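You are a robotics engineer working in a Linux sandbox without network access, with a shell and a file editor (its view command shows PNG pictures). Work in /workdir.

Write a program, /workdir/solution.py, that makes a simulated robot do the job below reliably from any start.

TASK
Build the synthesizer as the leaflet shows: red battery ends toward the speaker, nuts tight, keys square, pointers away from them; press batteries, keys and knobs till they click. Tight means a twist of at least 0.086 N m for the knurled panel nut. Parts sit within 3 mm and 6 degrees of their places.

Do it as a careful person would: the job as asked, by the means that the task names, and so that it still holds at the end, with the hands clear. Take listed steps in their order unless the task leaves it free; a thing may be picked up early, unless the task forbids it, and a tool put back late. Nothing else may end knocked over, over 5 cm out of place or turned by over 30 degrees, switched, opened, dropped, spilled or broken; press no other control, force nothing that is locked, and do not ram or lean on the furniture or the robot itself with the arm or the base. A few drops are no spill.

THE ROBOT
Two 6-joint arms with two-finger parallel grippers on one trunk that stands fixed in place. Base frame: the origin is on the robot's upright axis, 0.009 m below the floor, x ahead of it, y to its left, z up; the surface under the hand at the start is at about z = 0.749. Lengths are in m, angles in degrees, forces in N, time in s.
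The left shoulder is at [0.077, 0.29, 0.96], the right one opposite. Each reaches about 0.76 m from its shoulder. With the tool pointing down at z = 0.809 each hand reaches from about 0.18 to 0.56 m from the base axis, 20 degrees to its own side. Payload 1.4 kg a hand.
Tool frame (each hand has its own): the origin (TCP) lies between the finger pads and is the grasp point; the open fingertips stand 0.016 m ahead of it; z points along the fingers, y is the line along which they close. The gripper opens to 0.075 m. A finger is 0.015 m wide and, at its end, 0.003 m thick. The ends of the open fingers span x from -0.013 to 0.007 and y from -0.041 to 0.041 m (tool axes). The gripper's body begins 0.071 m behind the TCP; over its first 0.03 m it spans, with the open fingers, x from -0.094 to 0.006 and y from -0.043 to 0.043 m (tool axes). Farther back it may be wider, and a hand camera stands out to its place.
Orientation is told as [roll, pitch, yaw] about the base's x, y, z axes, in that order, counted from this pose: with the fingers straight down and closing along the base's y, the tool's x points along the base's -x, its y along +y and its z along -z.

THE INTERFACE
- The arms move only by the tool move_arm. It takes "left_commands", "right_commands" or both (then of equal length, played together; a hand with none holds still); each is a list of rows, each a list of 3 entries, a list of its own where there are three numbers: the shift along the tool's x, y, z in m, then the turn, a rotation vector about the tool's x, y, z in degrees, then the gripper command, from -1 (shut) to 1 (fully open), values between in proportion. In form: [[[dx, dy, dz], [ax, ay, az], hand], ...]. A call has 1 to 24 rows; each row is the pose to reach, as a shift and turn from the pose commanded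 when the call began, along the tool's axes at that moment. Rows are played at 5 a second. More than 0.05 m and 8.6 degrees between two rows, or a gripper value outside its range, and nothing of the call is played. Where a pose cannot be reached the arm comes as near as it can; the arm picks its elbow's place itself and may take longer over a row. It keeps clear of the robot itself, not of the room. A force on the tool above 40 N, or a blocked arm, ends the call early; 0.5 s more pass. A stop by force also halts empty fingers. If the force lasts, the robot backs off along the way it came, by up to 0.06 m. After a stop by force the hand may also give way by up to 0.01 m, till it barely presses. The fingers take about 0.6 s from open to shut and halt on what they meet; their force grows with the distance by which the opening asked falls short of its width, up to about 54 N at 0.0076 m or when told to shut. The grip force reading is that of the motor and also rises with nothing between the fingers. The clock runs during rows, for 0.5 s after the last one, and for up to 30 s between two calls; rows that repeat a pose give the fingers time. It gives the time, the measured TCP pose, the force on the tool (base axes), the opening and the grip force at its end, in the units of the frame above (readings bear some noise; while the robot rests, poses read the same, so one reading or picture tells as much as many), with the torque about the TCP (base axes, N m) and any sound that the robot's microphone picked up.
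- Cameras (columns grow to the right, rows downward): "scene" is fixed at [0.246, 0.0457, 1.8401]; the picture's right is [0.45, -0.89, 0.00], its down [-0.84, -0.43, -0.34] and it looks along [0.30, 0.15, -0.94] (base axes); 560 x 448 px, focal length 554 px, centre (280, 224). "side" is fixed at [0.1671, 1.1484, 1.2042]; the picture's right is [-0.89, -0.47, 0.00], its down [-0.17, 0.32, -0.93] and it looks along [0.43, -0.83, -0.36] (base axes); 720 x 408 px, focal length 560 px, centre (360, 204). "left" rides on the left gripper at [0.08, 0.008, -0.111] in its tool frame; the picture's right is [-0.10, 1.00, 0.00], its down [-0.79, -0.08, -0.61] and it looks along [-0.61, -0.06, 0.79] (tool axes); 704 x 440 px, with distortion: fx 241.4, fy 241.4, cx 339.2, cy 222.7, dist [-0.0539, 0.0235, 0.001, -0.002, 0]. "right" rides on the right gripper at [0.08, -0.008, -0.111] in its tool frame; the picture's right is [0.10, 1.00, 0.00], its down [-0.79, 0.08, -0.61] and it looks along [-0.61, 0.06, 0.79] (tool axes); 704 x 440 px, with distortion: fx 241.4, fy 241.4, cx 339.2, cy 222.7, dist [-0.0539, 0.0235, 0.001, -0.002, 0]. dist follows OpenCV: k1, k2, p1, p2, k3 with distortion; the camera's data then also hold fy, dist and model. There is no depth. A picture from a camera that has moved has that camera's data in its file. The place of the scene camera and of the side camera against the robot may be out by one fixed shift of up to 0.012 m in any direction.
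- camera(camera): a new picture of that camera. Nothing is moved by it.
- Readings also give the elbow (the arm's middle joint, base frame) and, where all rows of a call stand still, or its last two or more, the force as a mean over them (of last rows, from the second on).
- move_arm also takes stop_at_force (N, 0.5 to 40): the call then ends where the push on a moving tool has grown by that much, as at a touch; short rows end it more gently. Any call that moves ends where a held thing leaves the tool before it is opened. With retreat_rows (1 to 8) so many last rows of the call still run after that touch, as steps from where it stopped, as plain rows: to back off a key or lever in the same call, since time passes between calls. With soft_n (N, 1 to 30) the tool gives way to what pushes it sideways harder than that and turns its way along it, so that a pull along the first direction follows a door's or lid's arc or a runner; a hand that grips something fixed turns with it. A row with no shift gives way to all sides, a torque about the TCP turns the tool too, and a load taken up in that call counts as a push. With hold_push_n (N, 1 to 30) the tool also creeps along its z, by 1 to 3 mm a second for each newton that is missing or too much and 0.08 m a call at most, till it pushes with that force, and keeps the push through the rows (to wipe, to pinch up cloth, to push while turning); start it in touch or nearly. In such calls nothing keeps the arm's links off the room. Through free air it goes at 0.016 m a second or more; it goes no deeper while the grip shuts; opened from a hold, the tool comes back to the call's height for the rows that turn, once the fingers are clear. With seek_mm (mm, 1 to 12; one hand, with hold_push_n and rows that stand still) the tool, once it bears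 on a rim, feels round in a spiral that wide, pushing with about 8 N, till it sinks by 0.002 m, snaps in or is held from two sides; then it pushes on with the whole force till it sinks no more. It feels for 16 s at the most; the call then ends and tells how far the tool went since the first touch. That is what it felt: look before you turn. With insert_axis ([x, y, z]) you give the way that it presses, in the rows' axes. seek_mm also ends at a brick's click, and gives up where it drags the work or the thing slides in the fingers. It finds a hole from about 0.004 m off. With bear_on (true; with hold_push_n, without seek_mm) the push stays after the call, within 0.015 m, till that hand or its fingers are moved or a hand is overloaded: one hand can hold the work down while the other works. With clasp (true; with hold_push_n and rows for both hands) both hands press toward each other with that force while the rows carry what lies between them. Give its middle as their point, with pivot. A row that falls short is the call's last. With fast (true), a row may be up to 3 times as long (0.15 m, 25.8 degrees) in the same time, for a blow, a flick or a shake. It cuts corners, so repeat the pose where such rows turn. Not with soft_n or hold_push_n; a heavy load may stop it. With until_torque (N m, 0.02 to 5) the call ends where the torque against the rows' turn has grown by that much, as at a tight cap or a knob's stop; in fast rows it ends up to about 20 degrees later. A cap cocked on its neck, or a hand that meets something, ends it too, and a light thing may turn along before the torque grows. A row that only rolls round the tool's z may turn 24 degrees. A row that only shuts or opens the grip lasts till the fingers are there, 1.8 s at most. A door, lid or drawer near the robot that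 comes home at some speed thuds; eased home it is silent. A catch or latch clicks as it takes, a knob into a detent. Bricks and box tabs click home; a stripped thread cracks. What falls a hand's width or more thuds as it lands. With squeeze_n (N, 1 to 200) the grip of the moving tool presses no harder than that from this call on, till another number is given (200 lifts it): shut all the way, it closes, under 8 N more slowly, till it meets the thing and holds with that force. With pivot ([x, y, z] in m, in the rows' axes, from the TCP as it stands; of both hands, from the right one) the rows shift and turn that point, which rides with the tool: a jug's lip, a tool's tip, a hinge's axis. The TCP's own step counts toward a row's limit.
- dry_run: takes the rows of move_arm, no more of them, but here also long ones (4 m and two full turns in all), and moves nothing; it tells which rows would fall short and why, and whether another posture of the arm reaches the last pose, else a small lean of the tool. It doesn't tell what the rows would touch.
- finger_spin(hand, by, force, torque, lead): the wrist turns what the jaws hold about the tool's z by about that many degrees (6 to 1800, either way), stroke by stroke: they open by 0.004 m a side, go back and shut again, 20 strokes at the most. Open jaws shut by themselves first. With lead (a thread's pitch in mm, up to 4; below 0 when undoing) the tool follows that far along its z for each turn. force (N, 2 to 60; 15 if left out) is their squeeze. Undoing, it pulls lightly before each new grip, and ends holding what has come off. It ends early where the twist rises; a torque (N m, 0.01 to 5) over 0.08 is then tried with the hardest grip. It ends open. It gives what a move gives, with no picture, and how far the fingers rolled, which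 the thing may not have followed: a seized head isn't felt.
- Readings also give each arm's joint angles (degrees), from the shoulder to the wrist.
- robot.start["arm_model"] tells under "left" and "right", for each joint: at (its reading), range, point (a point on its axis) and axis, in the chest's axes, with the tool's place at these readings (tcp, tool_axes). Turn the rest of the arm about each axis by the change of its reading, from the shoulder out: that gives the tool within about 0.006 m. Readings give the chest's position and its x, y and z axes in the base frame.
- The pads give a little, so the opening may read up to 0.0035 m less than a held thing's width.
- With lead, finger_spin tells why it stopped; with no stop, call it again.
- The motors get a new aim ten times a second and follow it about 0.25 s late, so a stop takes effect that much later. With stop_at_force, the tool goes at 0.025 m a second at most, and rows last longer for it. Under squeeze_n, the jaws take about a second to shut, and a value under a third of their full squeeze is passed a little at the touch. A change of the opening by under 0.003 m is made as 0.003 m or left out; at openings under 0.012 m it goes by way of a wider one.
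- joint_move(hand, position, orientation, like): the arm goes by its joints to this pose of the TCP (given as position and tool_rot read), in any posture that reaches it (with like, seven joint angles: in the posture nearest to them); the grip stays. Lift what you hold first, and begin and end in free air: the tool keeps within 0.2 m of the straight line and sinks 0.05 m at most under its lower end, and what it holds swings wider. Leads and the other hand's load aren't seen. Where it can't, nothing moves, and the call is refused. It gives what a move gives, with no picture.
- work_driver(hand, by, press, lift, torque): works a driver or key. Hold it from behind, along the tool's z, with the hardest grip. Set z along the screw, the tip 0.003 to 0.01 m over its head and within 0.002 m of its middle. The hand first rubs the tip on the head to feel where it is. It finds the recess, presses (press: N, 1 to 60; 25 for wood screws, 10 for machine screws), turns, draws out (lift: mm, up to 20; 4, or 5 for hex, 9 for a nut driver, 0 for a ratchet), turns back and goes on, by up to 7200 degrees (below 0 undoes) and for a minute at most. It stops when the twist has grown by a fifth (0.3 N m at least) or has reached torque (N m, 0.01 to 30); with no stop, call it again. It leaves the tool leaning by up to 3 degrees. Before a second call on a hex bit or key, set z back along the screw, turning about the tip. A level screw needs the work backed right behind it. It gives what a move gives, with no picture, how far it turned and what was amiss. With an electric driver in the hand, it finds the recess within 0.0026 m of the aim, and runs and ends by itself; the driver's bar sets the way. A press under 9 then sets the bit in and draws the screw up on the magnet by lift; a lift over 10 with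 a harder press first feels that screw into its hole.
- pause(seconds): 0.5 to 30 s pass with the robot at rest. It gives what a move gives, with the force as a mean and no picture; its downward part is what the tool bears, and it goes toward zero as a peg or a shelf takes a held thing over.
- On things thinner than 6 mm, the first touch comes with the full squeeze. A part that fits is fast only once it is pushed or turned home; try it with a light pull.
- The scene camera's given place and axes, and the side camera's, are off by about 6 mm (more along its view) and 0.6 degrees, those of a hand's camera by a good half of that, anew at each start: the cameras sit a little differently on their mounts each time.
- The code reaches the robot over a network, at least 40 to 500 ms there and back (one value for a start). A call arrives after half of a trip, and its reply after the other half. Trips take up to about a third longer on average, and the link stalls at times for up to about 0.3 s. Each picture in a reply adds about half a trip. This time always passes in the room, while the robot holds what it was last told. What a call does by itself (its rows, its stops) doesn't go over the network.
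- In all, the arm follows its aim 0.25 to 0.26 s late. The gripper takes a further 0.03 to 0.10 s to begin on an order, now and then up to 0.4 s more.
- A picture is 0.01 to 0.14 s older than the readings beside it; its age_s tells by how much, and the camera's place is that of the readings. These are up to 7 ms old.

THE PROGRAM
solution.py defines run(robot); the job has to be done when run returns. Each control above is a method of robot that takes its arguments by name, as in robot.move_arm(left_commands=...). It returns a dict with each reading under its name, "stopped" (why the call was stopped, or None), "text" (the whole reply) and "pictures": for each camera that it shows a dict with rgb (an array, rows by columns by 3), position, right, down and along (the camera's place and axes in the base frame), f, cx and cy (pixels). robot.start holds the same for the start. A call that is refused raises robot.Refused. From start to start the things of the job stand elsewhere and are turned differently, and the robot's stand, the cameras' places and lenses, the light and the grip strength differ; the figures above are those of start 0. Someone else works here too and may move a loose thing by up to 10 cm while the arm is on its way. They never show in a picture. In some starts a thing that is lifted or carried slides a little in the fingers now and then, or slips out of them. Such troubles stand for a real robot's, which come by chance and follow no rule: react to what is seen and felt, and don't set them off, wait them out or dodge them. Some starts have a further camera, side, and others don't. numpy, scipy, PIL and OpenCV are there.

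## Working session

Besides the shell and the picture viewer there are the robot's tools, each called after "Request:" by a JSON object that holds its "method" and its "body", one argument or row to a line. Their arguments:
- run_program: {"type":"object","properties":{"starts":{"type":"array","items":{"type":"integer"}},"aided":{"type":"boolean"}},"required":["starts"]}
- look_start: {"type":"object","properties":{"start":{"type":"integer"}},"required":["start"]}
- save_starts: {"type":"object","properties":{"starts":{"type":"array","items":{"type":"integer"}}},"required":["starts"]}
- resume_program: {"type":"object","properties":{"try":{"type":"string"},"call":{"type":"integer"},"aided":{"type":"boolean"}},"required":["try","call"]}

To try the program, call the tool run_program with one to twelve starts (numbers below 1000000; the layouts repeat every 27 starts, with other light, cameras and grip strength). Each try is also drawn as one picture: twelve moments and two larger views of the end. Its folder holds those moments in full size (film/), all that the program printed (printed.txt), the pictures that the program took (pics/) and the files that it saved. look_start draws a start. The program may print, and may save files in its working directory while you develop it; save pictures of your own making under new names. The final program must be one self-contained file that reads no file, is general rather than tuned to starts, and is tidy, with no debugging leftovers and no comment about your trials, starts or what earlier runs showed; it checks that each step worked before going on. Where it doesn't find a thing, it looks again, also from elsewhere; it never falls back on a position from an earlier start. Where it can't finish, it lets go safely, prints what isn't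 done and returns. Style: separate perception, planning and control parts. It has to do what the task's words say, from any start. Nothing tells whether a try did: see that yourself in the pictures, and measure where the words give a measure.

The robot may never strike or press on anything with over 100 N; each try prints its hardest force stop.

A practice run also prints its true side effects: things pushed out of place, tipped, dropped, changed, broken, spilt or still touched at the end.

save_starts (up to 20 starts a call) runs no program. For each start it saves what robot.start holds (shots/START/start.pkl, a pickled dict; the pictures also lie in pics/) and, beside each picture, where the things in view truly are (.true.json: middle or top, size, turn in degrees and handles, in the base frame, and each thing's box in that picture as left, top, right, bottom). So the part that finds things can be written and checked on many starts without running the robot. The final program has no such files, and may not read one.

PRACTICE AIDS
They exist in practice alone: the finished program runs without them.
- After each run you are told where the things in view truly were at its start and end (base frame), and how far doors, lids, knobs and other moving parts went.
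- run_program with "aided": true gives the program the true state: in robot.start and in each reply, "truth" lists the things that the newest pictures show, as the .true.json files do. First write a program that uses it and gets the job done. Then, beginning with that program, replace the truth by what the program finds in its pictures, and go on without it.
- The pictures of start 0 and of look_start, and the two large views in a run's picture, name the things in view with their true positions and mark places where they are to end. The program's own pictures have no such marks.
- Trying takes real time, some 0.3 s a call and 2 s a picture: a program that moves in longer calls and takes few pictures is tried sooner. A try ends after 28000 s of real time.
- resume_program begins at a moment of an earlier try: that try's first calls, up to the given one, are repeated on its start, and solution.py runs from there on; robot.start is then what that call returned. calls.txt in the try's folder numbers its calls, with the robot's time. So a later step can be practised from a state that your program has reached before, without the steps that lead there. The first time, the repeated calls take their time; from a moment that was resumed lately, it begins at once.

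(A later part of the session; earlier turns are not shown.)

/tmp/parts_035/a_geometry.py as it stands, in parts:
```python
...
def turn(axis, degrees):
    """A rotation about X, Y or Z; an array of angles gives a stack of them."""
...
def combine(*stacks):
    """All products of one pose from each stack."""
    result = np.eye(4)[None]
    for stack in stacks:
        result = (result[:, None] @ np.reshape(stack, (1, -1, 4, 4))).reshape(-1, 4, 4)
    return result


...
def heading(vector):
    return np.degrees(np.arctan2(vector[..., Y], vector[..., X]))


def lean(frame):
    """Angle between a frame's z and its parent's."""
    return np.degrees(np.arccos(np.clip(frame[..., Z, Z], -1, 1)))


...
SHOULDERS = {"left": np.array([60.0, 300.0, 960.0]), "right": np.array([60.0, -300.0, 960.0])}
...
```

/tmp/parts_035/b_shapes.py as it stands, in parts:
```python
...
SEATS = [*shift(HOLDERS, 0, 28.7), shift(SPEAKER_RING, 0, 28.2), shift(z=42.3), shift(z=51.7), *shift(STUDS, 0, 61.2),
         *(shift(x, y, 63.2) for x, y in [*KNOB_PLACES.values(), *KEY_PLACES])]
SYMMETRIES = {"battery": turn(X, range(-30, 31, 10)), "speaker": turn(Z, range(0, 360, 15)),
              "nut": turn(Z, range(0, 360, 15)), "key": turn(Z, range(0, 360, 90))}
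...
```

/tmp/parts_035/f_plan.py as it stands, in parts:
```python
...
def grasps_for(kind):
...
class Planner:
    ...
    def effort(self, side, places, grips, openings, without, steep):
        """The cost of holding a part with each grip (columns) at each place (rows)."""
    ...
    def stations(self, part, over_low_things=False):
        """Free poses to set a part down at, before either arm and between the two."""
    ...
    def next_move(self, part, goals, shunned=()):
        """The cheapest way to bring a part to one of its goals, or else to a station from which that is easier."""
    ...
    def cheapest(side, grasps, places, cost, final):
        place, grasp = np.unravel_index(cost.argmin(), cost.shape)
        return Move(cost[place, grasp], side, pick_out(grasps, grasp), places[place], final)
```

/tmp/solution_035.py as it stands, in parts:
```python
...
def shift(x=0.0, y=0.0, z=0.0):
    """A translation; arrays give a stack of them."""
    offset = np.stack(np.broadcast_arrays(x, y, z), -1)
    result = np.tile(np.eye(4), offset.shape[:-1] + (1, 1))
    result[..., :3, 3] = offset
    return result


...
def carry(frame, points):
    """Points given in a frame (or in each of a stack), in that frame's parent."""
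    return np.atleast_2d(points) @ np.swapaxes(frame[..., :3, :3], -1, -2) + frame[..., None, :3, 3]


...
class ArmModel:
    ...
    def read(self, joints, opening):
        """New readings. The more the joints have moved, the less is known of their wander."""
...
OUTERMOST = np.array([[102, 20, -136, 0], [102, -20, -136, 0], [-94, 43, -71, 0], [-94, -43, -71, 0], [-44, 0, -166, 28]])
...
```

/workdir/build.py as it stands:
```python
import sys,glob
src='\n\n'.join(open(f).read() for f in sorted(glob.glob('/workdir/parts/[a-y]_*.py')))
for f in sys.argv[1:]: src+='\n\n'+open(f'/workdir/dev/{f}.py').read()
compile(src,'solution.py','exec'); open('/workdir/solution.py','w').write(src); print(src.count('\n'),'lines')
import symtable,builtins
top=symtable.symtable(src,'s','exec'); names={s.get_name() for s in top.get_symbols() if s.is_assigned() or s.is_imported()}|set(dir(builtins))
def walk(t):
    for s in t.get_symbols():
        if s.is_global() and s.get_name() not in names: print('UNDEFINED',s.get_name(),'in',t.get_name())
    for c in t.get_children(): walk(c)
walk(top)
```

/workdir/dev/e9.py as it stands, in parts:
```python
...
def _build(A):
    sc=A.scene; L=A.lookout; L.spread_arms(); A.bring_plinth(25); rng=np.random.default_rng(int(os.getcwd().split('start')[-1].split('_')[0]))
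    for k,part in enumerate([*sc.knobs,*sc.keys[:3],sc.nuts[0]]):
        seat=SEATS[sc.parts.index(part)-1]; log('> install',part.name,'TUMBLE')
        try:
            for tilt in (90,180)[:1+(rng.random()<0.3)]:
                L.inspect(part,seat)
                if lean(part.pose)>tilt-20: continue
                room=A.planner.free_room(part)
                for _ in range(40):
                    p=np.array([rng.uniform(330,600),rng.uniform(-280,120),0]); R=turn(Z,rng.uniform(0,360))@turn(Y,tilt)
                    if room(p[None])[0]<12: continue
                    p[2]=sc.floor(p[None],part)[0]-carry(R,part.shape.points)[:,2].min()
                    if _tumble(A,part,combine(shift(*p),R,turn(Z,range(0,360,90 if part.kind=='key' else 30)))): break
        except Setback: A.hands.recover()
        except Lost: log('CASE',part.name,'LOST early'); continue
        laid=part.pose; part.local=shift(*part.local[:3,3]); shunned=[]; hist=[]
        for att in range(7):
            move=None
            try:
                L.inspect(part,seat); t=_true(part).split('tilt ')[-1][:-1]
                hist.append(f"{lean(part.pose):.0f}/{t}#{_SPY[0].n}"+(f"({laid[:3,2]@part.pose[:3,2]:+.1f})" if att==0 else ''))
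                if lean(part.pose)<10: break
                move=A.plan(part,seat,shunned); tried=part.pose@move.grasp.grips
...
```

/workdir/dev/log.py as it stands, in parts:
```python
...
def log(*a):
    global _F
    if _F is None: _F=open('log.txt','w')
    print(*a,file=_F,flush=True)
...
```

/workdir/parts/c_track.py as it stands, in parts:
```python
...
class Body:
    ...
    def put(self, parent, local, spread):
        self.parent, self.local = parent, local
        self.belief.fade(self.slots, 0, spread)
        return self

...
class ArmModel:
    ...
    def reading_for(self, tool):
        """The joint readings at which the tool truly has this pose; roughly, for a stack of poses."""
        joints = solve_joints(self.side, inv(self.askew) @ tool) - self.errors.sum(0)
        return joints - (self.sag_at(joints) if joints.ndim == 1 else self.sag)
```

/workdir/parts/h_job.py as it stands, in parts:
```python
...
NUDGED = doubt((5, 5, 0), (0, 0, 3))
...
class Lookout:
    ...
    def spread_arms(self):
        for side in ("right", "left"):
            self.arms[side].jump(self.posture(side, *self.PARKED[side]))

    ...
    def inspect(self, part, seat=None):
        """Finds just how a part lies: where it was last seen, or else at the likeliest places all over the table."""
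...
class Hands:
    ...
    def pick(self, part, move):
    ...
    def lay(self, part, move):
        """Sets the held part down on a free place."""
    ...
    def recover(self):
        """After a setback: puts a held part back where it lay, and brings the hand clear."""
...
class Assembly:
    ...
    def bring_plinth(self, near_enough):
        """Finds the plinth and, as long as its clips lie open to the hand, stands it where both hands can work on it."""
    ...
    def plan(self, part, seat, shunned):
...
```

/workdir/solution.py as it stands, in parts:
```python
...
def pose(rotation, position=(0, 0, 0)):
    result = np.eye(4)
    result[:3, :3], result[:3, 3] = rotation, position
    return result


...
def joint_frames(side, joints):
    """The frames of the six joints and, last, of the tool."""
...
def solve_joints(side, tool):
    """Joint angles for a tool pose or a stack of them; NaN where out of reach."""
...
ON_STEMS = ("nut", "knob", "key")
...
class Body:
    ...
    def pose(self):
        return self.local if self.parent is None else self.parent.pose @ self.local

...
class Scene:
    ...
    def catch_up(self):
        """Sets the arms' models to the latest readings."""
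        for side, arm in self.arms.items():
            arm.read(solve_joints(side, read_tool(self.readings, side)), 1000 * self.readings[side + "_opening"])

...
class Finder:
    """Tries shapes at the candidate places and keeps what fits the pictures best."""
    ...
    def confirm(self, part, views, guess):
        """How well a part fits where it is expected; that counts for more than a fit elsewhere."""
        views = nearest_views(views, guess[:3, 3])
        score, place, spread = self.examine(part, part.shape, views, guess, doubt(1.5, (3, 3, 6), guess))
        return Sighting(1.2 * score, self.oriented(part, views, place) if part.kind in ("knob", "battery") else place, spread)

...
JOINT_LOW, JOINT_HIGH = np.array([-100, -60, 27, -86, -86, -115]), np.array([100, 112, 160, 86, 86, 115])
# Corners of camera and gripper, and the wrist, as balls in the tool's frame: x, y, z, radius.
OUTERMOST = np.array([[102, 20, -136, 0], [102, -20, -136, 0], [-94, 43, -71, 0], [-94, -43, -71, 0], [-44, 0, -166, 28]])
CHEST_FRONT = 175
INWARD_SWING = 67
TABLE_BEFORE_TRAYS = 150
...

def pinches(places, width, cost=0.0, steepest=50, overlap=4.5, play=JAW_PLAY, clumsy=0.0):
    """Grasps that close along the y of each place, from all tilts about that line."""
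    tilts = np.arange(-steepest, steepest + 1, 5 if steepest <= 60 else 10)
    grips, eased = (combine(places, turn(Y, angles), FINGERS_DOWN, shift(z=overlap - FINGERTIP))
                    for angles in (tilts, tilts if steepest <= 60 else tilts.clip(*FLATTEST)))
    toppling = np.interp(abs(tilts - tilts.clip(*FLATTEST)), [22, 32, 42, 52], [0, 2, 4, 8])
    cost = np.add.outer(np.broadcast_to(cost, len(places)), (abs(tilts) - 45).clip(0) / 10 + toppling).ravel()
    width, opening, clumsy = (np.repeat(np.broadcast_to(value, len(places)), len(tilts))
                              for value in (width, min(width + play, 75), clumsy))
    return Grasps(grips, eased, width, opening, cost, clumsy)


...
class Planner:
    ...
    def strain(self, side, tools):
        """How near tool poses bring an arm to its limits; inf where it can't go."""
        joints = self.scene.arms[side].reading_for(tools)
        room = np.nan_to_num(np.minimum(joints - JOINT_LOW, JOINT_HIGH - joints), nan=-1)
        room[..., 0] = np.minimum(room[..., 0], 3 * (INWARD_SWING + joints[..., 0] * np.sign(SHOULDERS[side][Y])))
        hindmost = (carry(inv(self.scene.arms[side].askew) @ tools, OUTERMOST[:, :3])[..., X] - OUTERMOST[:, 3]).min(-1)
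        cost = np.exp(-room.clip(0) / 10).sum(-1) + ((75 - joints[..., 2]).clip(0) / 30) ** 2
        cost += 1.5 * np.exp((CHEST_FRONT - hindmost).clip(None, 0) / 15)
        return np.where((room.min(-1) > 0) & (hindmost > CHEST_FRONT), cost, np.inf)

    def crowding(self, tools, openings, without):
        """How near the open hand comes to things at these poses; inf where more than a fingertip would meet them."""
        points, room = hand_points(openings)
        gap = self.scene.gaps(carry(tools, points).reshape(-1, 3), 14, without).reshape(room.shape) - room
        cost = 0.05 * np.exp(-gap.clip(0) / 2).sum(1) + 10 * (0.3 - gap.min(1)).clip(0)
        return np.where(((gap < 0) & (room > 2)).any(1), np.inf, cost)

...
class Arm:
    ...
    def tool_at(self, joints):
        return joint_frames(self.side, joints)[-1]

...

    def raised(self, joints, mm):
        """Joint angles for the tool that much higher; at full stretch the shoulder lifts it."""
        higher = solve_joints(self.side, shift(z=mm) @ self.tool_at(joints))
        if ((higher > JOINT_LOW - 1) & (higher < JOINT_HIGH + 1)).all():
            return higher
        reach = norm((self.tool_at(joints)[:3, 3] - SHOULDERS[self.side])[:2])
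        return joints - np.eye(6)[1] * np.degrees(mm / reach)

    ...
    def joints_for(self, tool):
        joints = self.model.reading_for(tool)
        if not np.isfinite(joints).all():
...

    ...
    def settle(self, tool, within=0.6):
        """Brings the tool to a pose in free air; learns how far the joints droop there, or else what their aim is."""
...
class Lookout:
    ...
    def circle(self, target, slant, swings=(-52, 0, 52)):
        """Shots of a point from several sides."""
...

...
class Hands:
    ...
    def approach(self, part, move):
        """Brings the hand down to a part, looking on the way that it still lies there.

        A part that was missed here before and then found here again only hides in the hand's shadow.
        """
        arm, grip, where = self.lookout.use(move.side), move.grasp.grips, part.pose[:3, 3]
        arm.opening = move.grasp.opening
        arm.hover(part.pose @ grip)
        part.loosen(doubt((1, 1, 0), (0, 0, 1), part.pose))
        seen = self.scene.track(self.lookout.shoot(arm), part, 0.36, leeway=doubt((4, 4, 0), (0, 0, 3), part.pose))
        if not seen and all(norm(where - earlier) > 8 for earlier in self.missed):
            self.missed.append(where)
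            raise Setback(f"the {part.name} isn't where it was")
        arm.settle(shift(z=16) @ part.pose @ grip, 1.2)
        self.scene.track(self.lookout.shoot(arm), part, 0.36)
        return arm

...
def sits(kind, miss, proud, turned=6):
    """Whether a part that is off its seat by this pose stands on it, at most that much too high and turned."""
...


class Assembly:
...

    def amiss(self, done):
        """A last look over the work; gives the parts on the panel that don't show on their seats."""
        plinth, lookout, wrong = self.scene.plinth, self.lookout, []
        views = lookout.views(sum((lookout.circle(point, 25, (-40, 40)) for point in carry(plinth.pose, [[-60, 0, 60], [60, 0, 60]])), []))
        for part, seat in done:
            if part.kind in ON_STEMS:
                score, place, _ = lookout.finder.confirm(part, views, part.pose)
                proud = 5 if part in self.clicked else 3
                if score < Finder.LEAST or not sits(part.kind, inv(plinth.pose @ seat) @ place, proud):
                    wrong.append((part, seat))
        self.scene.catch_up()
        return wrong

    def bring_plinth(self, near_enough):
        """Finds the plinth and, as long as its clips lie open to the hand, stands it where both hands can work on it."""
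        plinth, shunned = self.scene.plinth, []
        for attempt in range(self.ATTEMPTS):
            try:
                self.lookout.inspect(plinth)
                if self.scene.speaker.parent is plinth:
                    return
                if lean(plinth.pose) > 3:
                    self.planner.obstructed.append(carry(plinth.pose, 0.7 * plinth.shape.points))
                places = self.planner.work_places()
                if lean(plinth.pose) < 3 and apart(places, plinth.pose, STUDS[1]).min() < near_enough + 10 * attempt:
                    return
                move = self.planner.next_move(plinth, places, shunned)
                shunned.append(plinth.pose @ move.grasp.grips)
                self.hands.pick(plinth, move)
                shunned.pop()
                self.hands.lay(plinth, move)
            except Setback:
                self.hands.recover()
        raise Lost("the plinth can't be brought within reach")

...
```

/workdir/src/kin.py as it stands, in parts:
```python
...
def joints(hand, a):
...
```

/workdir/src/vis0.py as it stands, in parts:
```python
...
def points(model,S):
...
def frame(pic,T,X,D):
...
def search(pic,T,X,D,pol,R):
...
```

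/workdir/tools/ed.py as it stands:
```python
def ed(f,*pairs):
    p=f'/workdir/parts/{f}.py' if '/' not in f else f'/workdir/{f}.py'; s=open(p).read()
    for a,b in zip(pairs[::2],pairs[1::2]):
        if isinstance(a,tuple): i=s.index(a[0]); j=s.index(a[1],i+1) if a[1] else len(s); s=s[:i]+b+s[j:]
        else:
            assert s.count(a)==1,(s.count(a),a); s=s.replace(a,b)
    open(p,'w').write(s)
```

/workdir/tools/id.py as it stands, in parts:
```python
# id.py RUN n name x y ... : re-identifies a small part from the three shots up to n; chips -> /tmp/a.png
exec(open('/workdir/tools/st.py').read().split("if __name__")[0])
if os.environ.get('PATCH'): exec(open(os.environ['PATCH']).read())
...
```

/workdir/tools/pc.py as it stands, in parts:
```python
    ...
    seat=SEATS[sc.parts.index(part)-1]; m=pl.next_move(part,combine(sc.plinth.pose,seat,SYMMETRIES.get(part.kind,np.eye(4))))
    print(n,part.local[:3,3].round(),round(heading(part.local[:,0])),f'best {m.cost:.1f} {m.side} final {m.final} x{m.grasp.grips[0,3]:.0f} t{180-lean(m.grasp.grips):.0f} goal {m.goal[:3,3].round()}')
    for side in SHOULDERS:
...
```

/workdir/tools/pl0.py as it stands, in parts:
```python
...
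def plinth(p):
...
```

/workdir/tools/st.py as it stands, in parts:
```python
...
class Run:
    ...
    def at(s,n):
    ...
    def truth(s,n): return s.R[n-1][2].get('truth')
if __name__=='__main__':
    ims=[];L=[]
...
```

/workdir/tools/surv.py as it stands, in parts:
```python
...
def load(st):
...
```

```bash
cd /workdir && python - <<'E'
import pickle,re,collections
O=pickle.load(open('runs/036_start180/probe.pkl','rb'))
for o in O[10:40:10]: print(o[:4],o[5][:1100],'\n')
print(collections.Counter(re.sub(r'[-\d.]+','#',w) for o in O for w in re.findall(r'\(([^()]*)\)',o[5])).most_common(10))
E
```

```text
(-90, 750, -40, 35) right hand would fall short: row 16, 17, 18, 19, 20, 21, 22, 23, 24 (row 16: the arm would meet the robot's body; short by 0.009 m and 0.0 degrees; no clear posture reaches the last pose from here; it does with the tool turned by [19.0, 23.0, 0.0] degrees about the base axes) 

(-90, 750, 0, -35) right hand would fall short: row 1, 2, 3, 4, 5, 6, 7, 8, 9, 10, 11, 12, 13, 14, 15, 16, 17, 18, 19, 20, 21, 22, 23, 24 (row 1: the arm would meet the robot's body; short by 0.04 m and 17.0 degrees; no clear posture reaches the last pose from here) 

(-90, 750, 20, 35) right hand would fall short: row 19, 20, 21, 22, 23, 24 (row 19: the arm would meet the robot's body; short by 0.008 m and 0.0 degrees; no clear posture reaches the last pose from here; it does with the tool turned by [-10.0, 28.0, 0.0] degrees about the base axes) 

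[("row #: the arm would meet the robot's body; short by # m and # degrees; no clear posture reaches the last pose from here", 339), ("row #: the arm would meet the robot's body; short by # m and # degrees; no clear posture reaches the last pose from here; it does with the tool turned by [#, #, #] degrees about the base axes", 84), ("row #: the arm would meet the robot's body; short by # m and # degrees; another posture of the arm reaches the last pose", 1)]
```

```bash
cd /workdir && cat > /tmp/pr.py <<'E'
import pickle,re,collections,sys
exec(open('/tmp/solution_035.py').read())
O=pickle.load(open('runs/036_start180/probe.pkl','rb'))
tab=collections.defaultdict(dict)
for y,z,yaw,tilt,T,r in O:
    m=re.search(r'\(row (\d+)',r)
    k=int(m[1])-1 if m else len(T)
    if k==0: s='   --    '
    else:
        t=T[k-1]; P=carry(t,OUTERMOST[:,:3]); h=P[:,0]-OUTERMOST[:,3]
        s=f"{'*' if not m else ' '}{t[0,3]:3.0f}/{h.min():3.0f}{'ccggw'[h.argmin()]}"
    tab[y,z,yaw][tilt]=s
for k,v in tab.items():
    if k[:2] in((-90,750),(-90,800),(-90,850),(-300,750),(0,750)): print(f'{k!s:18}',*[v.get(t,'         ') for t in (-50,-35,-20,0,20,35,50)])
E
python /tmp/pr.py
```

```text
(-90, 750, -60)                         253/164c  225/157c  211/169c  204/184c  197/199c
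(-90, 750, -40)       --        --      300/178c  246/155c  197/146c  183/166c  169/186c
(-90, 750, -20)       --        --      300/159c  253/150c  176/123c  162/150c  148/177c
(-90, 750, 0)         --        --        --      253/151c  155/106c  141/135c *120/159c
(-90, 750, 20)                  --      300/159c  253/150c  176/123c  162/150c  148/177c
(-90, 750, 40)                300/163c  267/145c  232/141c  197/146c  183/166c  169/186c
(-90, 750, 60)                239/141c  232/143c  225/157c  211/169c  204/184c  197/199c
(-90, 750, 80)     *267/218c  232/184c  232/188c  225/188c  225/197c  225/203g  218/196g
(-90, 750, 100)     232/189g  232/183g  239/186g  246/187g  239/177g  232/169g  232/170g
(-90, 750, 120)     225/185g  239/184g  253/184g  267/183g  260/166g  260/164g  274/168w
(-90, 750, 140)       --      239/184g  260/183g  274/174g  274/160g  300/171w    --    
(-90, 750, 160)                 --        --      274/171g  300/179g    --        --    
(-90, 750, 180)                           --        --        --        --        --    
(-90, 850, -60)                        *239/150c  204/136c  204/162c  204/184c  211/213c
(-90, 850, -40)     300/157c  204/ 67c  197/ 75c  197/106c  197/146c  204/187c  204/221c
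(-90, 850, -20)       --      190/ 31c  190/ 49c  183/ 80c  190/137c  190/178c  197/226c
(-90, 850, 0)         --      176/ 14c  176/ 34c  169/ 67c  176/127c  176/170c  183/222c
(-90, 850, 20)        --      190/ 31c  190/ 49c  183/ 80c  190/137c  190/178c    --    
(-90, 850, 40)                204/ 67c  204/ 82c  197/106c  197/146c  204/187c          
(-90, 850, 60)                211/113c  211/122c  204/136c  204/162c  204/184c          
(-90, 850, 80)     *232/183c  211/163c  211/167c  211/174c  211/183c  211/189g          
(-90, 850, 100)     211/168g  211/162g  211/158g  211/152g  218/156g  246/183g          
(-90, 850, 120)     211/171g  211/156g  211/142g  218/134g  232/138g  274/178g  274/168w
(-90, 850, 140)     204/172g  204/149g  204/127g  211/111g  232/118g  300/171w  300/153w
(-90, 850, 160)                 --      197/122g  204/101g  225/104g  300/149w    --    
(-90, 850, 180)                           --      190/ 96g  211/ 85w    --        --    
(0, 750, -60)                                    *225/157c  211/169c  204/184c  197/199c
(0, 750, -40)                   --      300/178c  246/155c  197/146c  183/166c  169/186c
(0, 750, -20)         --        --      300/159c  253/150c  176/123c  162/150c  148/177c
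(0, 750, 0)           --        --        --      253/151c  155/106c  141/135c *120/159c
(0, 750, 20)          --        --      300/159c  253/150c  176/123c  162/150c  148/177c
(0, 750, 40)        260/117c  300/163c  267/145c  232/141c  197/146c  183/166c          
(0, 750, 60)        239/137c  239/141c  232/143c  225/157c  211/169c    --              
(0, 750, 80)        232/183c  232/184c  232/188c  225/188c  225/197c    --              
(0, 750, 100)       232/189g  232/183g  239/186g  246/187g  239/177g  232/169g          
(0, 750, 120)       225/185g  239/184g  253/184g  267/183g  260/166g  260/164g          
(0, 750, 140)       218/186g  239/184g  260/183g  274/174g  274/160g  300/171w    --    
(0, 750, 160)         --      232/183g  253/178g  274/171g  300/179g    --        --    
(0, 750, 180)                             --        --        --        --        --    
(-300, 750, -60)      --     *267/169c  253/164c  225/157c  211/169c  204/184c  197/199c
(-300, 750, -40)                        300/178c  246/155c  197/146c  183/166c  169/186c
(-300, 750, -20)                        300/159c  253/150c  176/123c  162/150c  148/177c
(-300, 750, 0)                                    253/151c  155/106c  141/135c *120/159c
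(-300, 750, 20)                         300/159c  253/150c  176/123c  162/150c  148/177c
(-300, 750, 40)                         267/145c  232/141c  197/146c  183/166c  169/186c
(-300, 750, 60)    *260/158c *267/169c *246/157c  225/157c  211/169c  204/184c  197/199c
(-300, 750, 80)               232/184c *232/188c  225/188c  225/197c  225/203g  218/196g
(-300, 750, 100)                        239/186g  246/187g  239/177g  232/169g  232/170g
(-300, 750, 120)                                  267/183g *260/166g  260/164g  300/194w
(-90, 800, -60)                        *239/150c  218/150c  211/169c  204/184c  211/213c
(-90, 800, -40)       --      300/163c  225/103c  211/120c  197/146c  197/180c  204/221c
(-90, 800, -20)       --        --      211/ 70c  190/ 87c  190/137c  190/178c  197/226c
(-90, 800, 0)         --        --      190/ 48c  169/ 67c  176/127c  176/170c  183/222c
(-90, 800, 20)                  --      211/ 70c  190/ 87c  190/137c  190/178c  197/226c
(-90, 800, 40)                300/163c  225/103c  211/120c  197/146c  197/180c    --    
(-90, 800, 60)                239/141c  232/143c  225/157c  211/169c  204/184c    --    
(-90, 800, 80)     *260/211c  232/184c  232/188c  225/188c  225/197c  225/203g    --    
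(-90, 800, 100)     218/175g  225/176g  225/172g  239/180g  246/184g  246/183g  246/184g
(-90, 800, 120)     211/171g  225/170g  232/163g  267/183g  274/180g  274/178g  267/161w
(-90, 800, 140)     204/172g  218/163g  232/155g  274/174g  300/186g  300/171w  300/153w
(-90, 800, 160)                 --      225/150g  274/171g  300/179g  300/149w    --    
(-90, 800, 180)                           --        --        --        --        --    
```

```bash
cd /workdir && cat > /tmp/pr2.py <<'E'
import pickle,re,collections,sys
exec(open('/tmp/solution_035.py').read())
from scipy.optimize import least_squares
np.set_printoptions(precision=1,suppress=True,linewidth=170)
O=pickle.load(open('runs/036_start180/probe.pkl','rb'))
L=[];K=[]
for y,z,yaw,tilt,T,r in O:
    m=re.search(r'\(row (\d+)',r)
    if not m: continue
    k=int(m[1])-1
    if k>0 and T[k-1][0,3]-T[k][0,3]<8 and (z,yaw,tilt) not in K: L.append(shift(-3.5)@T[k-1]); K.append((z,yaw,tilt))
L=np.array(L); K=np.array(K); print(len(L))
B0=np.array([[102,20,-136,0],[80,20,-108,0],[-94,43,-71,0],[6,43,-71,0],[6,43,-100,0],[6,20,-30,0],[6,20,10,0],[-94,43,-100,0],[-44,0,-166,28],[-60,30,-50,0]],float)
def gap(p,L,each=False):
    box=p[:3]; B=B0+np.c_[p[3:].reshape(-1,3),np.zeros(len(B0))]; B=np.vstack([B,B*[1,-1,1,1]])
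    P=carry(L,B[:,:3]); d=np.stack([P[...,0]-box[0],np.maximum(box[1]-P[...,2],P[...,2]-box[2])],-1)
    g=norm(d.clip(0),axis=-1)+d.max(-1).clip(None,0)-B[:,3]
    return g if each else g.min(1)
for m in(10,20,30):
    r=least_squares(lambda p:np.r_[gap(p,L)-m,0.15*p[3:]],np.r_[150,800,880,np.zeros(3*len(B0))],loss='soft_l1',f_scale=4)
    e=gap(r.x,L)-m; print(m,r.x[:3],e.std(),e.min(),e.max()); print(B0[:,:3]+r.x[3:].reshape(-1,3),np.bincount(gap(r.x,L,1).argmin(1)%len(B0)))
pickle.dump((L,K),open('/tmp/lim.pkl','wb'))
E
python /tmp/pr2.py
```

```text
186
10 [161.5 792.7 863. ] 3.0790992806004107 -7.944175644183019 13.787953763976475
[[  87.1    1.8 -121.1]
 [  72.    14.5 -104.3]
 [ -87.2   53.8  -57.5]
 [  -2.2   54.   -55.8]
 [   1.    31.2  -94.3]
 [  -2.2   40.4  -24. ]
 [  -4.    35.8   13. ]
 [ -67.9   47.2  -91.4]
 [ -45.5    0.  -146.1]
 [ -55.2   45.2  -44.4]] [ 5 18 25 41  0 14 62  6  4 11]
20 [150.1 794.3 848.9] 2.8980622271088925 -7.862373897315734 14.388977921110254
[[  89.7    0.6 -113.8]
 [  73.1   16.   -99.5]
 [ -88.9   55.5  -59. ]
 [  -2.4   55.5  -53.7]
 [   1.6   31.6  -94.6]
 [   0.1   41.6  -11.3]
 [  -2.9   35.8   15.3]
 [ -75.9   32.9  -95.5]
 [ -39.4   -0.  -153.2]
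 [ -38.8   43.2  -18.7]] [ 4 19 28 43  0 29 42  1  4 16]
30 [142.6 799.2 845.9] 3.153379815639059 -10.41034723428291 13.08706985737669
[[  85.9   -2.2 -114.1]
 [  74.6    9.4 -120.9]
 [ -87.1   53.3  -58.7]
 [  -1.1   53.3  -57.1]
 [   1.9   32.5  -94.8]
 [  -1.3   40.8  -15. ]
 [  -4.    34.9   11.8]
 [ -75.8   31.5  -94.1]
 [ -38.2   -0.  -159.3]
 [ -54.4   53.2  -46.8]] [ 6  5 31 53  0 19 57  0  4 11]
```

```bash
cd /workdir && python - <<'E'
exec(open('tools/ed.py').read())
ed('f_plan',('# Corners of camera and gripper','INWARD_SWING'),'''# Corners of camera, gripper, fingers and wrist in the tool's frame.
OUTERMOST = np.array([(x, sign * y, z) for sign in (-1, 1) for x, y, z in [
    (92, 8, -116), (73, 16, -100), (-89, 55, -59), (-2, 55, -54), (2, 32, -95),
    (-1, 48, -32), (0, 42, -11), (-3, 36, 15), (-60, 20, -160), (-20, 20, -160)]])
# The beam that carries the shoulders, and how wide a berth the hands give it.
BEAM_FRONT, BEAM_BOTTOM, BEAM_TOP, BEAM_BERTH = 150, 794, 849, 25
''',
'''def pinches(''','''def beam_room(tools):
    """How much room the hand has to spare at these tool readings: ahead of the beam, and around it in any direction."""
    x, _, z = np.moveaxis(carry(tools, OUTERMOST), -1, 0)
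    around = np.hypot((x - BEAM_FRONT).clip(0), z - z.clip(BEAM_BOTTOM, BEAM_TOP))
    return x.min(-1) - BEAM_FRONT - BEAM_BERTH, around.min(-1) - BEAM_BERTH


def pinches(''',
('        hindmost = ','\n    def crowding'),'''        ahead, around = np.nan_to_num(beam_room(joint_frames(side, joints.T)[-1]))
        cost = np.exp(-room.clip(0) / 10).sum(-1) + ((75 - joints[..., 2]).clip(0) / 30) ** 2
        cost += 1.5 * np.exp(-ahead.clip(0) / 15) + (ahead < 0) * (5 + 10 * np.exp(-around / 5))
        return np.where((room.min(-1) > 0) & (around > 0), cost, np.inf)
''')
ed('g_control','''    def raised(self, joints, mm):
        """Joint angles for the tool that much higher; at full stretch the shoulder lifts it."""
        higher = solve_joints(self.side, shift(z=mm) @ self.tool_at(joints))
''','''    def way_up(self, joints, mm):
        """The shift that raises the tool that much; from under the beam it also leads outward."""
        ahead, _ = beam_room(self.tool_at(joints))
        return shift(np.clip(-ahead, 0, mm), 0, mm)

    def raised(self, joints, mm):
        """Joint angles for the tool that much higher; at full stretch the shoulder lifts it."""
        higher = solve_joints(self.side, self.way_up(joints, mm) @ self.tool_at(joints))
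''')
ed('h_job','arm.settle(shift(z=16) @ part.pose @ grip, 1.2)','arm.settle(arm.way_up(arm.joints_for(part.pose @ grip), 16) @ part.pose @ grip, 1.2)',
('    def amiss(','    def bring_plinth'),'''    def amiss(self, done):
        """A last look over the work, and a closer one in doubt; gives the parts on the panel that don't show on their seats."""
        on_panel = [(part, seat) for part, seat in done if part.kind in ON_STEMS]
        doubtful = self.unseated(on_panel, carry(self.scene.plinth.pose, [[-60, 0, 60], [60, 0, 60]]), 25, (-40, 40))
        return [(part, seat) for part, seat in doubtful if self.unseated([(part, seat)], [part.pose[:3, 3]], 36, (-52, 0, 52))]

    def unseated(self, pairs, targets, slant, swings):
        """Looks at the targets; gives those of the pairs of part and seat that don't show together."""
        lookout, wrong = self.lookout, []
        views = lookout.views([shot for target in targets for shot in lookout.circle(target, slant, swings)])
        for part, seat in pairs:
            score, place, _ = lookout.finder.confirm(part, views, part.pose)
            proud = 5 if part in self.clicked else 3
            if score < Finder.LEAST or not sits(part.kind, inv(self.scene.plinth.pose @ seat) @ place, proud):
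                wrong.append((part, seat))
        self.scene.catch_up()
        return wrong

''')
E
python build.py log job verdict && cat > /tmp/pr3.py <<'E'
exec(open('/workdir/solution.py').read())
L,K=pickle.load(open('/tmp/lim.pkl','rb'))
a,b=beam_room(L); print(np.percentile(b,[0,5,50,95,100])); print(np.c_[K,b][b>0])
E
python /tmp/pr3.py; cat tools/st.py | head -30
```

```text
2456 lines
[-17.38  -8.22  -4.9    5.31  11.88]
[[750.   -60.   -20.     4.51]
 [850.   100.    20.     0.18]
 [850.   120.     0.     5.58]
 [850.   120.    20.     1.  ]
 [850.   140.     0.     7.06]
 [850.   140.    20.     1.  ]
 [850.   160.     0.    10.37]
 [850.   160.    20.     1.  ]
 [850.   180.     0.     8.5 ]
 [850.   180.    20.     1.  ]
 [750.   -60.   -35.     3.68]
 [800.    60.     0.     0.37]
 [800.   100.    50.     5.93]
 [800.   120.   -35.    10.09]
 [800.   120.   -20.    11.88]
 [800.   140.   -35.     8.2 ]
 [800.   140.   -20.    11.88]
 [800.   160.   -20.    11.88]]
exec(open('/workdir/tools/replay.py').read())
import shutil,types
def snap(sc):
    names={id(b):i for i,b in enumerate(sc.belief.members)}
    return [sc.belief.covariance.copy()]+[(names.get(id(b.parent)),b.local.copy()) if hasattr(b,'local') else (b.errors.copy(),b.reading,b.opening) for b in sc.belief.members]
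def rebuild(run):
    """replays the run's own solution and stores the state before each picture"""
    os.makedirs('/tmp/rp',exist_ok=True); G={}; exec(open(f'/workdir/runs/{run}/solution.py').read(),G); R=Fake(run); f=open(f'/workdir/runs/{run}/states.pkl','wb'); o=G['Scene'].shot
    def shot(s,side,d): pickle.dump((R.n,snap(s)),f); return o(s,side,d)
    G['Scene'].shot=shot; os.chdir('/tmp/rp')
    try: G['main'](R)
    except End: pass
    os.chdir('/workdir'); f.close()
class Run:
    def __init__(s,run):
        s.start,s.R=records(run); p=f'/workdir/runs/{run}/states.pkl'
        if not os.path.exists(p): rebuild(run)
        f=open(p,'rb'); s.S={}
        try:
            while 1: n,x=pickle.load(f); s.S[n]=x
        except Exception: pass
        s.sc=Scene(s.start)
    def shot(s,n):
        side=s.R[n-1][1]['camera']; sh=s.sc.shot(side,decode(s.R[n-1][2])['pictures'][side]); i=s.sc.belief.members.index(s.sc.arms[side])
        sh=sh._replace(opening=s.S[n][i+1][2]); s.sc.mask_gripper(sh); return sh
    def at(s,n):
        sc=s.sc; S=s.S[n]; M=sc.belief.members
        for b,x in zip(M,S[1:]):
            if len(x)==2: b.parent=None if x[0] is None else M[x[0]]; b.local=x[1].copy()
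            else: b.read(x[1],x[2]); b.errors=x[0].copy(); b.correct(np.zeros(12))
```

```bash
cd /workdir && python - <<'E'
exec(open('tools/ed.py').read())
ed('f_plan','''    (92, 8, -116), (73, 16, -100), (-89, 55, -59), (-2, 55, -54), (2, 32, -95),
    (-1, 48, -32), (0, 42, -11), (-3, 36, 15), (-60, 20, -160), (-20, 20, -160)]])''','''    (92, 8, -116), (73, 16, -100), (-89, 55, -59), (-2, 55, -54), (-80, 32, -95), (2, 32, -95),
    (-55, 45, -32), (-1, 48, -32), (0, 42, -11), (-3, 36, 15), (-60, 20, -160), (-20, 20, -160)]])''')
E
python build.py log job verdict && python /tmp/pr3.py && cat > /tmp/pr4.py <<'E'
exec(open('/workdir/tools/st.py').read().split("if __name__")[0])
for run in ('034_start162','034_start163','034_start160'):
    r=Run(run); n=[k for k in r.S if k>=330][0]; r.at(n); sc=r.sc; pl=Planner(sc); print(run,sc.table.pose[2,3],sc.plinth.pose[:3,3],sc.arms['right'].errors[0])
    for part in (sc.nuts[1],sc.keys[4]):
      seat=SEATS[sc.parts.index(part)-1]; goals=combine(sc.plinth.pose,seat,SYMMETRIES.get(part.kind,np.eye(4)))
      for x,y in ((152,-91),(162,-91),(175,-91),(190,-91),(162,-10),(175,0),(190,0)):
        part.put(sc.table,shift(x,y,6.5)@turn(Z,40),NUDGED); t=time.time(); m=pl.next_move(part,goals)
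        T=part.pose@m.grasp.grips; J=sc.arms[m.side].reading_for(T)
        print(part.name,x,y,f'{m.cost:.1f}',m.side,m.final,'w',m.grasp.width,'yaw',round(heading(-T[:3,0])),'tilt',round(180-lean(T)),J.round(),np.round(beam_room(joint_frames(m.side,J)[-1])),f'{time.time()-t:.1f}s')
E
python /tmp/pr4.py
```

```text
2456 lines
[-17.38  -9.58  -5.    -0.86   8.  ]
[[750.   -60.   -20.     4.51]
 [850.   120.     0.     5.58]
 [850.   140.     0.     7.06]
 [850.   160.     0.     8.  ]
 [850.   180.     0.     8.  ]
 [750.   -60.   -35.     3.68]
 [800.    60.     0.     0.37]
 [800.   100.    50.     5.93]]
034_start162 752.6995121576308 [333.58 145.91 752.7 ] [-0.22  0.08  0.25  1.95 -0.62 -1.29]
nut 152 -91 inf left True w 17.5 yaw -140 tilt 150 [nan nan nan nan nan nan] [nan nan] 2.3s
nut 162 -91 18.9 right False w 17.5 yaw -5 tilt 30 [ 43.  39. 120.  41. -22.  44.] [-37.  -1.] 2.3s
nut 175 -91 11.2 right False w 17.5 yaw -5 tilt 30 [ 42.  40. 117.  43. -21.  43.] [-24.   9.] 2.2s
nut 190 -91 9.8 left True w 17.5 yaw 10 tilt 20 [-58.  54.  81.  54.  18. -65.] [-29.  16.] 2.3s
nut 162 -10 inf left True w 17.5 yaw -140 tilt 150 [nan nan nan nan nan nan] [nan nan] 2.3s
nut 175 0 15.0 left True w 17.5 yaw 10 tilt 10 [-57.  35. 114.  36.   9. -65.] [-69.   1.] 2.4s
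nut 190 0 10.2 left True w 17.5 yaw -5 tilt 10 [-56.  39. 105.  43.   7. -49.] [-54.   7.] 2.3s
key 152 -91 inf left True w 17.5 yaw -140 tilt 150 [nan nan nan nan nan nan] [nan nan] 0.4s
key 162 -91 54.9 left False w 15.0 yaw 0 tilt 35 [-59.  66.  65.  70.  29. -51.] [-16.   3.] 0.4s
key 175 -91 50.7 left False w 15.0 yaw 0 tilt 25 [-60.  60.  72.  62.  21. -55.] [-30.  11.] 0.4s
key 190 -91 17.5 left False w 17.5 yaw 40 tilt 30 [-54.  45. 105.  29.  29. -93.] [-8.  1.] 0.4s
key 162 -10 inf left True w 17.5 yaw -140 tilt 150 [nan nan nan nan nan nan] [nan nan] 0.4s
key 175 0 51.9 left False w 15.0 yaw 0 tilt 10 [-58.  37. 110.  40.   8. -56.] [-69.   6.] 0.4s
key 190 0 51.9 left False w 15.0 yaw 0 tilt 10 [-56.  38. 107.  41.   8. -54.] [-54.   7.] 0.4s
034_start163 748.4290428736857 [335.54 239.46 748.43] [-0.    0.25  0.02  0.51  0.68 -5.7 ]
nut 152 -91 19.0 right False w 17.5 yaw 10 tilt 30 [ 46.  43. 114.  49. -19.  37.] [-33.  -1.] 2.3s
nut 162 -91 12.1 right False w 17.5 yaw 10 tilt 30 [ 44.  44. 111.  50. -19.  36.] [-23.   6.] 2.3s
nut 175 -91 10.1 right False w 17.5 yaw 10 tilt 30 [ 43.  46. 108.  52. -18.  34.] [-10.  17.] 2.3s
nut 190 -91 4.2 right False w 17.5 yaw -20 tilt 30 [ 33.  40. 120.  40. -25.  54.] [ 7. 19.] 2.3s
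nut 162 -10 13.2 right False w 17.5 yaw 10 tilt 30 [ 53.  52.  93.  57. -22.  44.] [-23.   4.] 2.2s
nut 175 0 10.2 right False w 17.5 yaw 10 tilt 20 [ 55.  47.  97.  50. -16.  48.] [-37.  11.] 2.4s
nut 190 0 4.3 right False w 17.5 yaw -5 tilt 30 [ 47.  52.  94.  54. -26.  54.] [ 7. 27.] 2.4s
key 152 -91 60.0 right False w 15.0 yaw 0 tilt 35 [ 41.  45. 114.  49. -24.  41.] [-21.  -0.] 0.4s
key 162 -91 52.4 right False w 15.0 yaw 0 tilt 30 [ 41.  42. 116.  46. -21.  42.] [-21.   5.] 0.4s
key 175 -91 50.2 right False w 15.0 yaw 0 tilt 25 [ 41.  39. 117.  43. -18.  44.] [-22.  15.] 0.4s
key 190 -91 12.3 right False w 17.5 yaw 40 tilt 30 [51. 51. 96. 62. -8. 15.] [-4.  7.] 0.4s
key 162 -10 57.4 right False w 15.0 yaw 0 tilt 20 [ 54.  41. 107.  43. -18.  57.] [-48.  -0.] 0.4s
key 175 0 47.6 right False w 15.0 yaw 0 tilt 35 [ 49.  56.  90.  59. -28.  48.] [ 1. 17.] 0.4s
key 190 0 13.2 right False w 17.5 yaw 40 tilt 30 [ 58.  65.  67.  76. -11.  21.] [-5.  6.] 0.4s
034_start160 725.1674419331518 [311.28 285.4  725.17] [ 0.02 -0.12  0.26 -1.65  0.82 -1.8 ]
nut 152 -91 inf left True w 17.5 yaw -140 tilt 150 [nan nan nan nan nan nan] [nan nan] 2.1s
nut 162 -91 66.9 left False w 15.0 yaw 0 tilt 35 [-58.  69.  65.  70.  27. -51.] [-17.   3.] 2.1s
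nut 175 -91 25.6 left False w 17.5 yaw -5 tilt 30 [-59.  69.  60.  72.  21. -48.] [-18.   3.] 2.1s
nut 190 -91 17.7 left False w 17.5 yaw 10 tilt 30 [-55.  63.  74.  60.  25. -60.] [-4. 12.] 2.1s
nut 162 -10 64.0 left False w 15.0 yaw 0 tilt 35 [-52.  57.  91.  58.  25. -44.] [-16.   3.] 2.0s
nut 175 0 21.7 left False w 17.5 yaw -20 tilt 30 [-56.  60.  81.  67.  15. -30.] [-16.   5.] 2.1s
nut 190 0 17.1 left False w 17.5 yaw -5 tilt 30 [-50.  57.  88.  61.  19. -39.] [-2. 14.] 2.1s
key 152 -91 inf left True w 17.5 yaw -140 tilt 150 [nan nan nan nan nan nan] [nan nan] 0.3s
key 162 -91 70.9 left False w 15.0 yaw 0 tilt 35 [-58.  69.  65.  70.  27. -51.] [-17.   3.] 0.3s
key 175 -91 62.6 left False w 15.0 yaw 0 tilt 35 [-57.  71.  60.  73.  26. -49.] [-4. 12.] 0.3s
key 190 -91 55.7 left False w 15.0 yaw 0 tilt 35 [-56.  74.  55.  76.  26. -48.] [11. 24.] 0.3s
key 162 -10 75.3 left False w 15.0 yaw 0 tilt 35 [-52.  57.  91.  58.  25. -44.] [-16.   3.] 0.3s
key 175 0 61.8 left False w 15.0 yaw 0 tilt 35 [-50.  58.  90.  60.  24. -42.] [-3. 12.] 0.3s
key 190 0 29.5 left False w 17.5 yaw 40 tilt 30 [-44.  41. 122.  24.  28. -80.] [-12.   1.] 0.3s
```

```bash
cd /workdir && rm -rf runs/0*/pics && cat > dev/e11.py <<'E'
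def _tumble(A,part,goal):
    pl=A.planner; G=grasps_for(part.kind); G=G._replace(eased=G.grips); M=[]
    for side in SHOULDERS:
        c=pl.effort(side,part.pose,G.grips,G.opening,None,45)[0]+pl.effort(side,goal,G.grips,G.opening,part,60)
        M.append(pl.cheapest(side,G,goal,c,False))
    m=min(M,key=lambda m:m.cost)
    if not np.isfinite(m.cost) or m.cost>35: return False
    A.hands.pick(part,m); A.hands.lay(part,m); return True
def _build(A,_f=Assembly.build):
    st=int(os.getcwd().split('start')[-1].split('_')[0])
    if st==180: return _f(A)
    sc=A.scene; L=A.lookout; L.spread_arms(); A.bring_plinth(25); rng=np.random.default_rng(st)
    for k,part in enumerate([sc.nuts[0],sc.keys[0],sc.knobs[0],sc.speaker,sc.batteries[0],sc.nuts[1],sc.keys[1],sc.knobs[1]]):
        seat=SEATS[sc.parts.index(part)-1]; log('> install',part.name,'NEAR')
        try:
            L.inspect(part,seat); y=rng.uniform(-250,60) if part.kind in ON_STEMS else rng.uniform(380,520); yaw=rng.uniform(0,360)
            for x in range(150,220,6):
                p=np.array([x,y,sc.table.pose[2,3]-part.shape.points[:,2].min()])
                if _tumble(A,part,combine(shift(*p),turn(Z,yaw+np.arange(0,360,120)))): break
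        except Setback: A.hands.recover()
        except Lost: log('CASE',part.name,'LOST early'); continue
        laid=part.pose; shunned=[]; hist=[]
        for att in range(5):
            move=None
            try:
                L.inspect(part,seat); hist.append(f"x{part.pose[0,3]:.0f}#{_SPY[0].n}")
                if part.pose[0,3]>225: break
                move=A.plan(part,seat,shunned); tried=part.pose@move.grasp.grips; hist.append(f'c{move.cost:.0f}')
                A.hands.pick(part,move)
                if move.final:
                    S=A.planner.stations(part); move=move._replace(goal=S[A.planner.effort(move.side,S,move.grasp.eased[None],move.grasp.opening,part,60).argmin()])
                A.hands.lay(part,move)
            except Setback as e:
                hist.append('!'+str(e)[:30]); A.hands.recover()
                if move: shunned.append(tried); L.finder.mistaken.append(tried[:3,3])
            except Lost: hist.append('LOST'); break
        log('CASE',part.name,f'laid {laid[:3,3].round()}:',*hist)
Assembly.build=_build
E
python build.py log job verdict e11
```

```text
2496 lines
```

Request:
{"method": "run_program", "body": {
  "starts": [180,177,186,183],
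  "aided": true
}}

```text
start 180: the program ran to its end; ended at 2072 s after 877 calls; force stops 0; side effects: none; picture: runs/037_start180/film.png
truly, at the start (base frame, m): synthesizer plinth middle [0.373, 0.179, 0.765], turned 158.0 degrees; speaker middle [0.375, 0.576, 0.75], turned -20.0 degrees; circuit board middle [0.589, 0.493, 0.757], turned 95.0 degrees; front panel middle [0.559, -0.079, 0.751], turned -92.0 degrees; battery middle [0.486, 0.534, 0.747], turned -166.0 degrees; battery middle [0.304, 0.496, 0.739], turned 151.0 degrees; knurled panel nut middle [0.344, -0.061, 0.746], turned 9.0 degrees; knurled panel nut middle [0.208, -0.02, 0.738], turned 149.0 degrees; key cap middle [0.495, 0.034, 0.746], turned -172.0 degrees; key cap middle [0.481, -0.026, 0.746], turned -92.0 degrees; key cap middle [0.479, -0.076, 0.746], turned -92.0 degrees; key cap middle [0.477, -0.126, 0.746], turned -92.0 degrees; key cap middle [0.481, -0.158, 0.746], turned -170.0 degrees; red knob middle [0.427, 0.034, 0.748], turned -128.0 degrees; yellow knob middle [0.33, -0.113, 0.748], turned 68.0 degrees; green knob middle [0.392, -0.19, 0.748], turned -77.0 degrees
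truly, at the end (base frame, m): synthesizer plinth middle [0.281, 0.232, 0.765], turned -91.0 degrees; speaker middle [0.281, 0.163, 0.76], turned -68.0 degrees; circuit board middle [0.281, 0.232, 0.786], turned -91.0 degrees; front panel middle [0.281, 0.232, 0.785], turned -91.0 degrees; battery middle [0.282, 0.302, 0.761], turned -91.0 degrees; battery middle [0.282, 0.24, 0.761], turned -91.0 degrees; knurled panel nut middle [0.28, 0.114, 0.793], turned -109.0 degrees; knurled panel nut middle [0.283, 0.35, 0.793], turned 68.0 degrees; key cap middle [0.268, 0.312, 0.795], turned -90.0 degrees; key cap middle [0.268, 0.272, 0.795], turned -1.0 degrees; key cap middle [0.267, 0.232, 0.795], turned 0.0 degrees; key cap middle [0.267, 0.192, 0.795], turned -91.0 degrees; key cap middle [0.267, 0.152, 0.795], turned -91.0 degrees; red knob middle [0.295, 0.292, 0.795], turned -91.0 degrees; yellow knob middle [0.295, 0.252, 0.795], turned -92.0 degrees; green knob middle [0.294, 0.212, 0.795], turned -90.0 degrees

start 177: the program ran to its end; ended at 1670 s after 726 calls; force stops 0; side effects: sy speaker on the floor; picture: runs/037_start177/film.png
truly, at the start (base frame, m): synthesizer plinth middle [0.336, 0.211, 0.768], turned 156.0 degrees; speaker middle [0.403, 0.404, 0.753], turned -21.0 degrees; circuit board middle [0.566, 0.529, 0.765], turned 88.0 degrees; front panel middle [0.569, -0.122, 0.755], turned -92.0 degrees; battery middle [0.336, 0.378, 0.742], turned 68.0 degrees; battery middle [0.491, 0.537, 0.75], turned -63.0 degrees; knurled panel nut middle [0.416, -0.099, 0.75], turned -119.0 degrees; knurled panel nut middle [0.4, -0.046, 0.75], turned -171.0 degrees; key cap middle [0.492, -0.019, 0.75], turned -92.0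 degrees; key cap middle [0.49, -0.069, 0.75], turned -92.0 degrees; key cap middle [0.489, -0.119, 0.75], turned -92.0 degrees; key cap middle [0.506, -0.169, 0.75], turned -107.0 degrees; key cap middle [0.485, -0.219, 0.75], turned -92.0 degrees; red knob middle [0.403, -0.001, 0.751], turned -172.0 degrees; yellow knob middle [0.267, -0.152, 0.743], turned 148.0 degrees; green knob middle [0.321, 0.011, 0.744], turned 93.0 degrees
truly, at the end (base frame, m):

start 186: the program ran to its end; ended at 1116 s after 503 calls; force stops 1, the hardest at 40 N; side effects: sy cell2 on the floor; sy speaker on the floor; picture: runs/037_start186/film.png
truly, at the start (base frame, m): synthesizer plinth middle [0.397, 0.223, 0.768], turned 145.0 degrees; speaker middle [0.257, 0.397, 0.745], turned 2.0 degrees; circuit board middle [0.592, 0.449, 0.765], turned -95.0 degrees; front panel middle [0.526, -0.145, 0.755], turned -100.0 degrees; battery middle [0.484, 0.576, 0.75], turned 104.0 degrees; battery middle [0.506, 0.34, 0.75], turned -24.0 degrees; knurled panel nut middle [0.323, -0.019, 0.75], turned 104.0 degrees; knurled panel nut middle [0.324, -0.209, 0.75], turned 155.0 degrees; key cap middle [0.492, -0.013, 0.75], turned 110.0 degrees; key cap middle [0.456, -0.082, 0.75], turned -100.0 degrees; key cap middle [0.448, -0.132, 0.75], turned -100.0 degrees; key cap middle [0.464, -0.186, 0.75], turned -163.0 degrees; key cap middle [0.451, -0.229, 0.75], turned -99.0 degrees; red knob middle [0.236, -0.087, 0.743], turned 49.0 degrees; yellow knob middle [0.211, -0.001, 0.743], turned 79.0 degrees; green knob middle [0.347, 0.028, 0.743], turned 9.0 degrees
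truly, at the end (base frame, m):

start 183: the program ran to its end; ended at 497 s after 229 calls; force stops 0; side effects: none; picture: runs/037_start183/film.png
truly, at the start (base frame, m): synthesizer plinth middle [0.464, 0.23, 0.763], turned -166.0 degrees; speaker middle [0.495, 0.557, 0.748], turned -50.0 degrees; circuit board middle [0.662, 0.589, 0.758], turned -79.0 degrees; front panel middle [0.588, -0.142, 0.75], turned -103.0 degrees; battery middle [0.475, 0.433, 0.745], turned 151.0 degrees; battery middle [0.488, 0.476, 0.745], turned 156.0 degrees; knurled panel nut middle [0.456, 0.011, 0.745], turned 121.0 degrees; knurled panel nut middle [0.443, -0.178, 0.745], turned -99.0 degrees; key cap middle [0.546, -0.004, 0.745], turned -42.0 degrees; key cap middle [0.521, -0.076, 0.745], turned -103.0 degrees; key cap middle [0.509, -0.136, 0.745], turned -3.0 degrees; key cap middle [0.523, -0.174, 0.745], turned -10.0 degrees; key cap middle [0.493, -0.232, 0.745], turned -64.0 degrees; red knob middle [0.338, -0.095, 0.739], turned -117.0 degrees; yellow knob middle [0.35, -0.172, 0.746], turned -48.0 degrees; green knob middle [0.381, -0.136, 0.746], turned 78.0 degrees
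truly, at the end (base frame, m): synthesizer plinth middle [0.338, 0.381, 0.763], turned -91.0 degrees; speaker middle [0.495, 0.557, 0.748], turned -50.0 degrees; circuit board middle [0.662, 0.589, 0.757], turned -79.0 degrees; front panel middle [0.588, -0.142, 0.75], turned -103.0 degrees; battery middle [0.475, 0.432, 0.745], turned 151.0 degrees; battery middle [0.488, 0.476, 0.745], turned 156.0 degrees; knurled panel nut middle [0.456, 0.011, 0.745], turned 121.0 degrees; knurled panel nut middle [0.443, -0.178, 0.745], turned -99.0 degrees; key cap middle [0.546, -0.004, 0.745], turned -42.0 degrees; key cap middle [0.521, -0.076, 0.745], turned -103.0 degrees; key cap middle [0.509, -0.136, 0.745], turned -3.0 degrees; key cap middle [0.523, -0.174, 0.745], turned -10.0 degrees; key cap middle [0.493, -0.232, 0.745], turned -64.0 degrees; red knob middle [0.343, -0.092, 0.739], turned -111.0 degrees; yellow knob middle [0.35, -0.172, 0.746], turned -48.0 degrees; green knob middle [0.381, -0.136, 0.746], turned 78.0 degrees
Stopped: the plinth can't be brought within reach. Not done: battery, battery, speaker, circuit board, front panel, nut, nut, red knob, yellow knob, green knob, blue knob, key, key, key, key, key
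```

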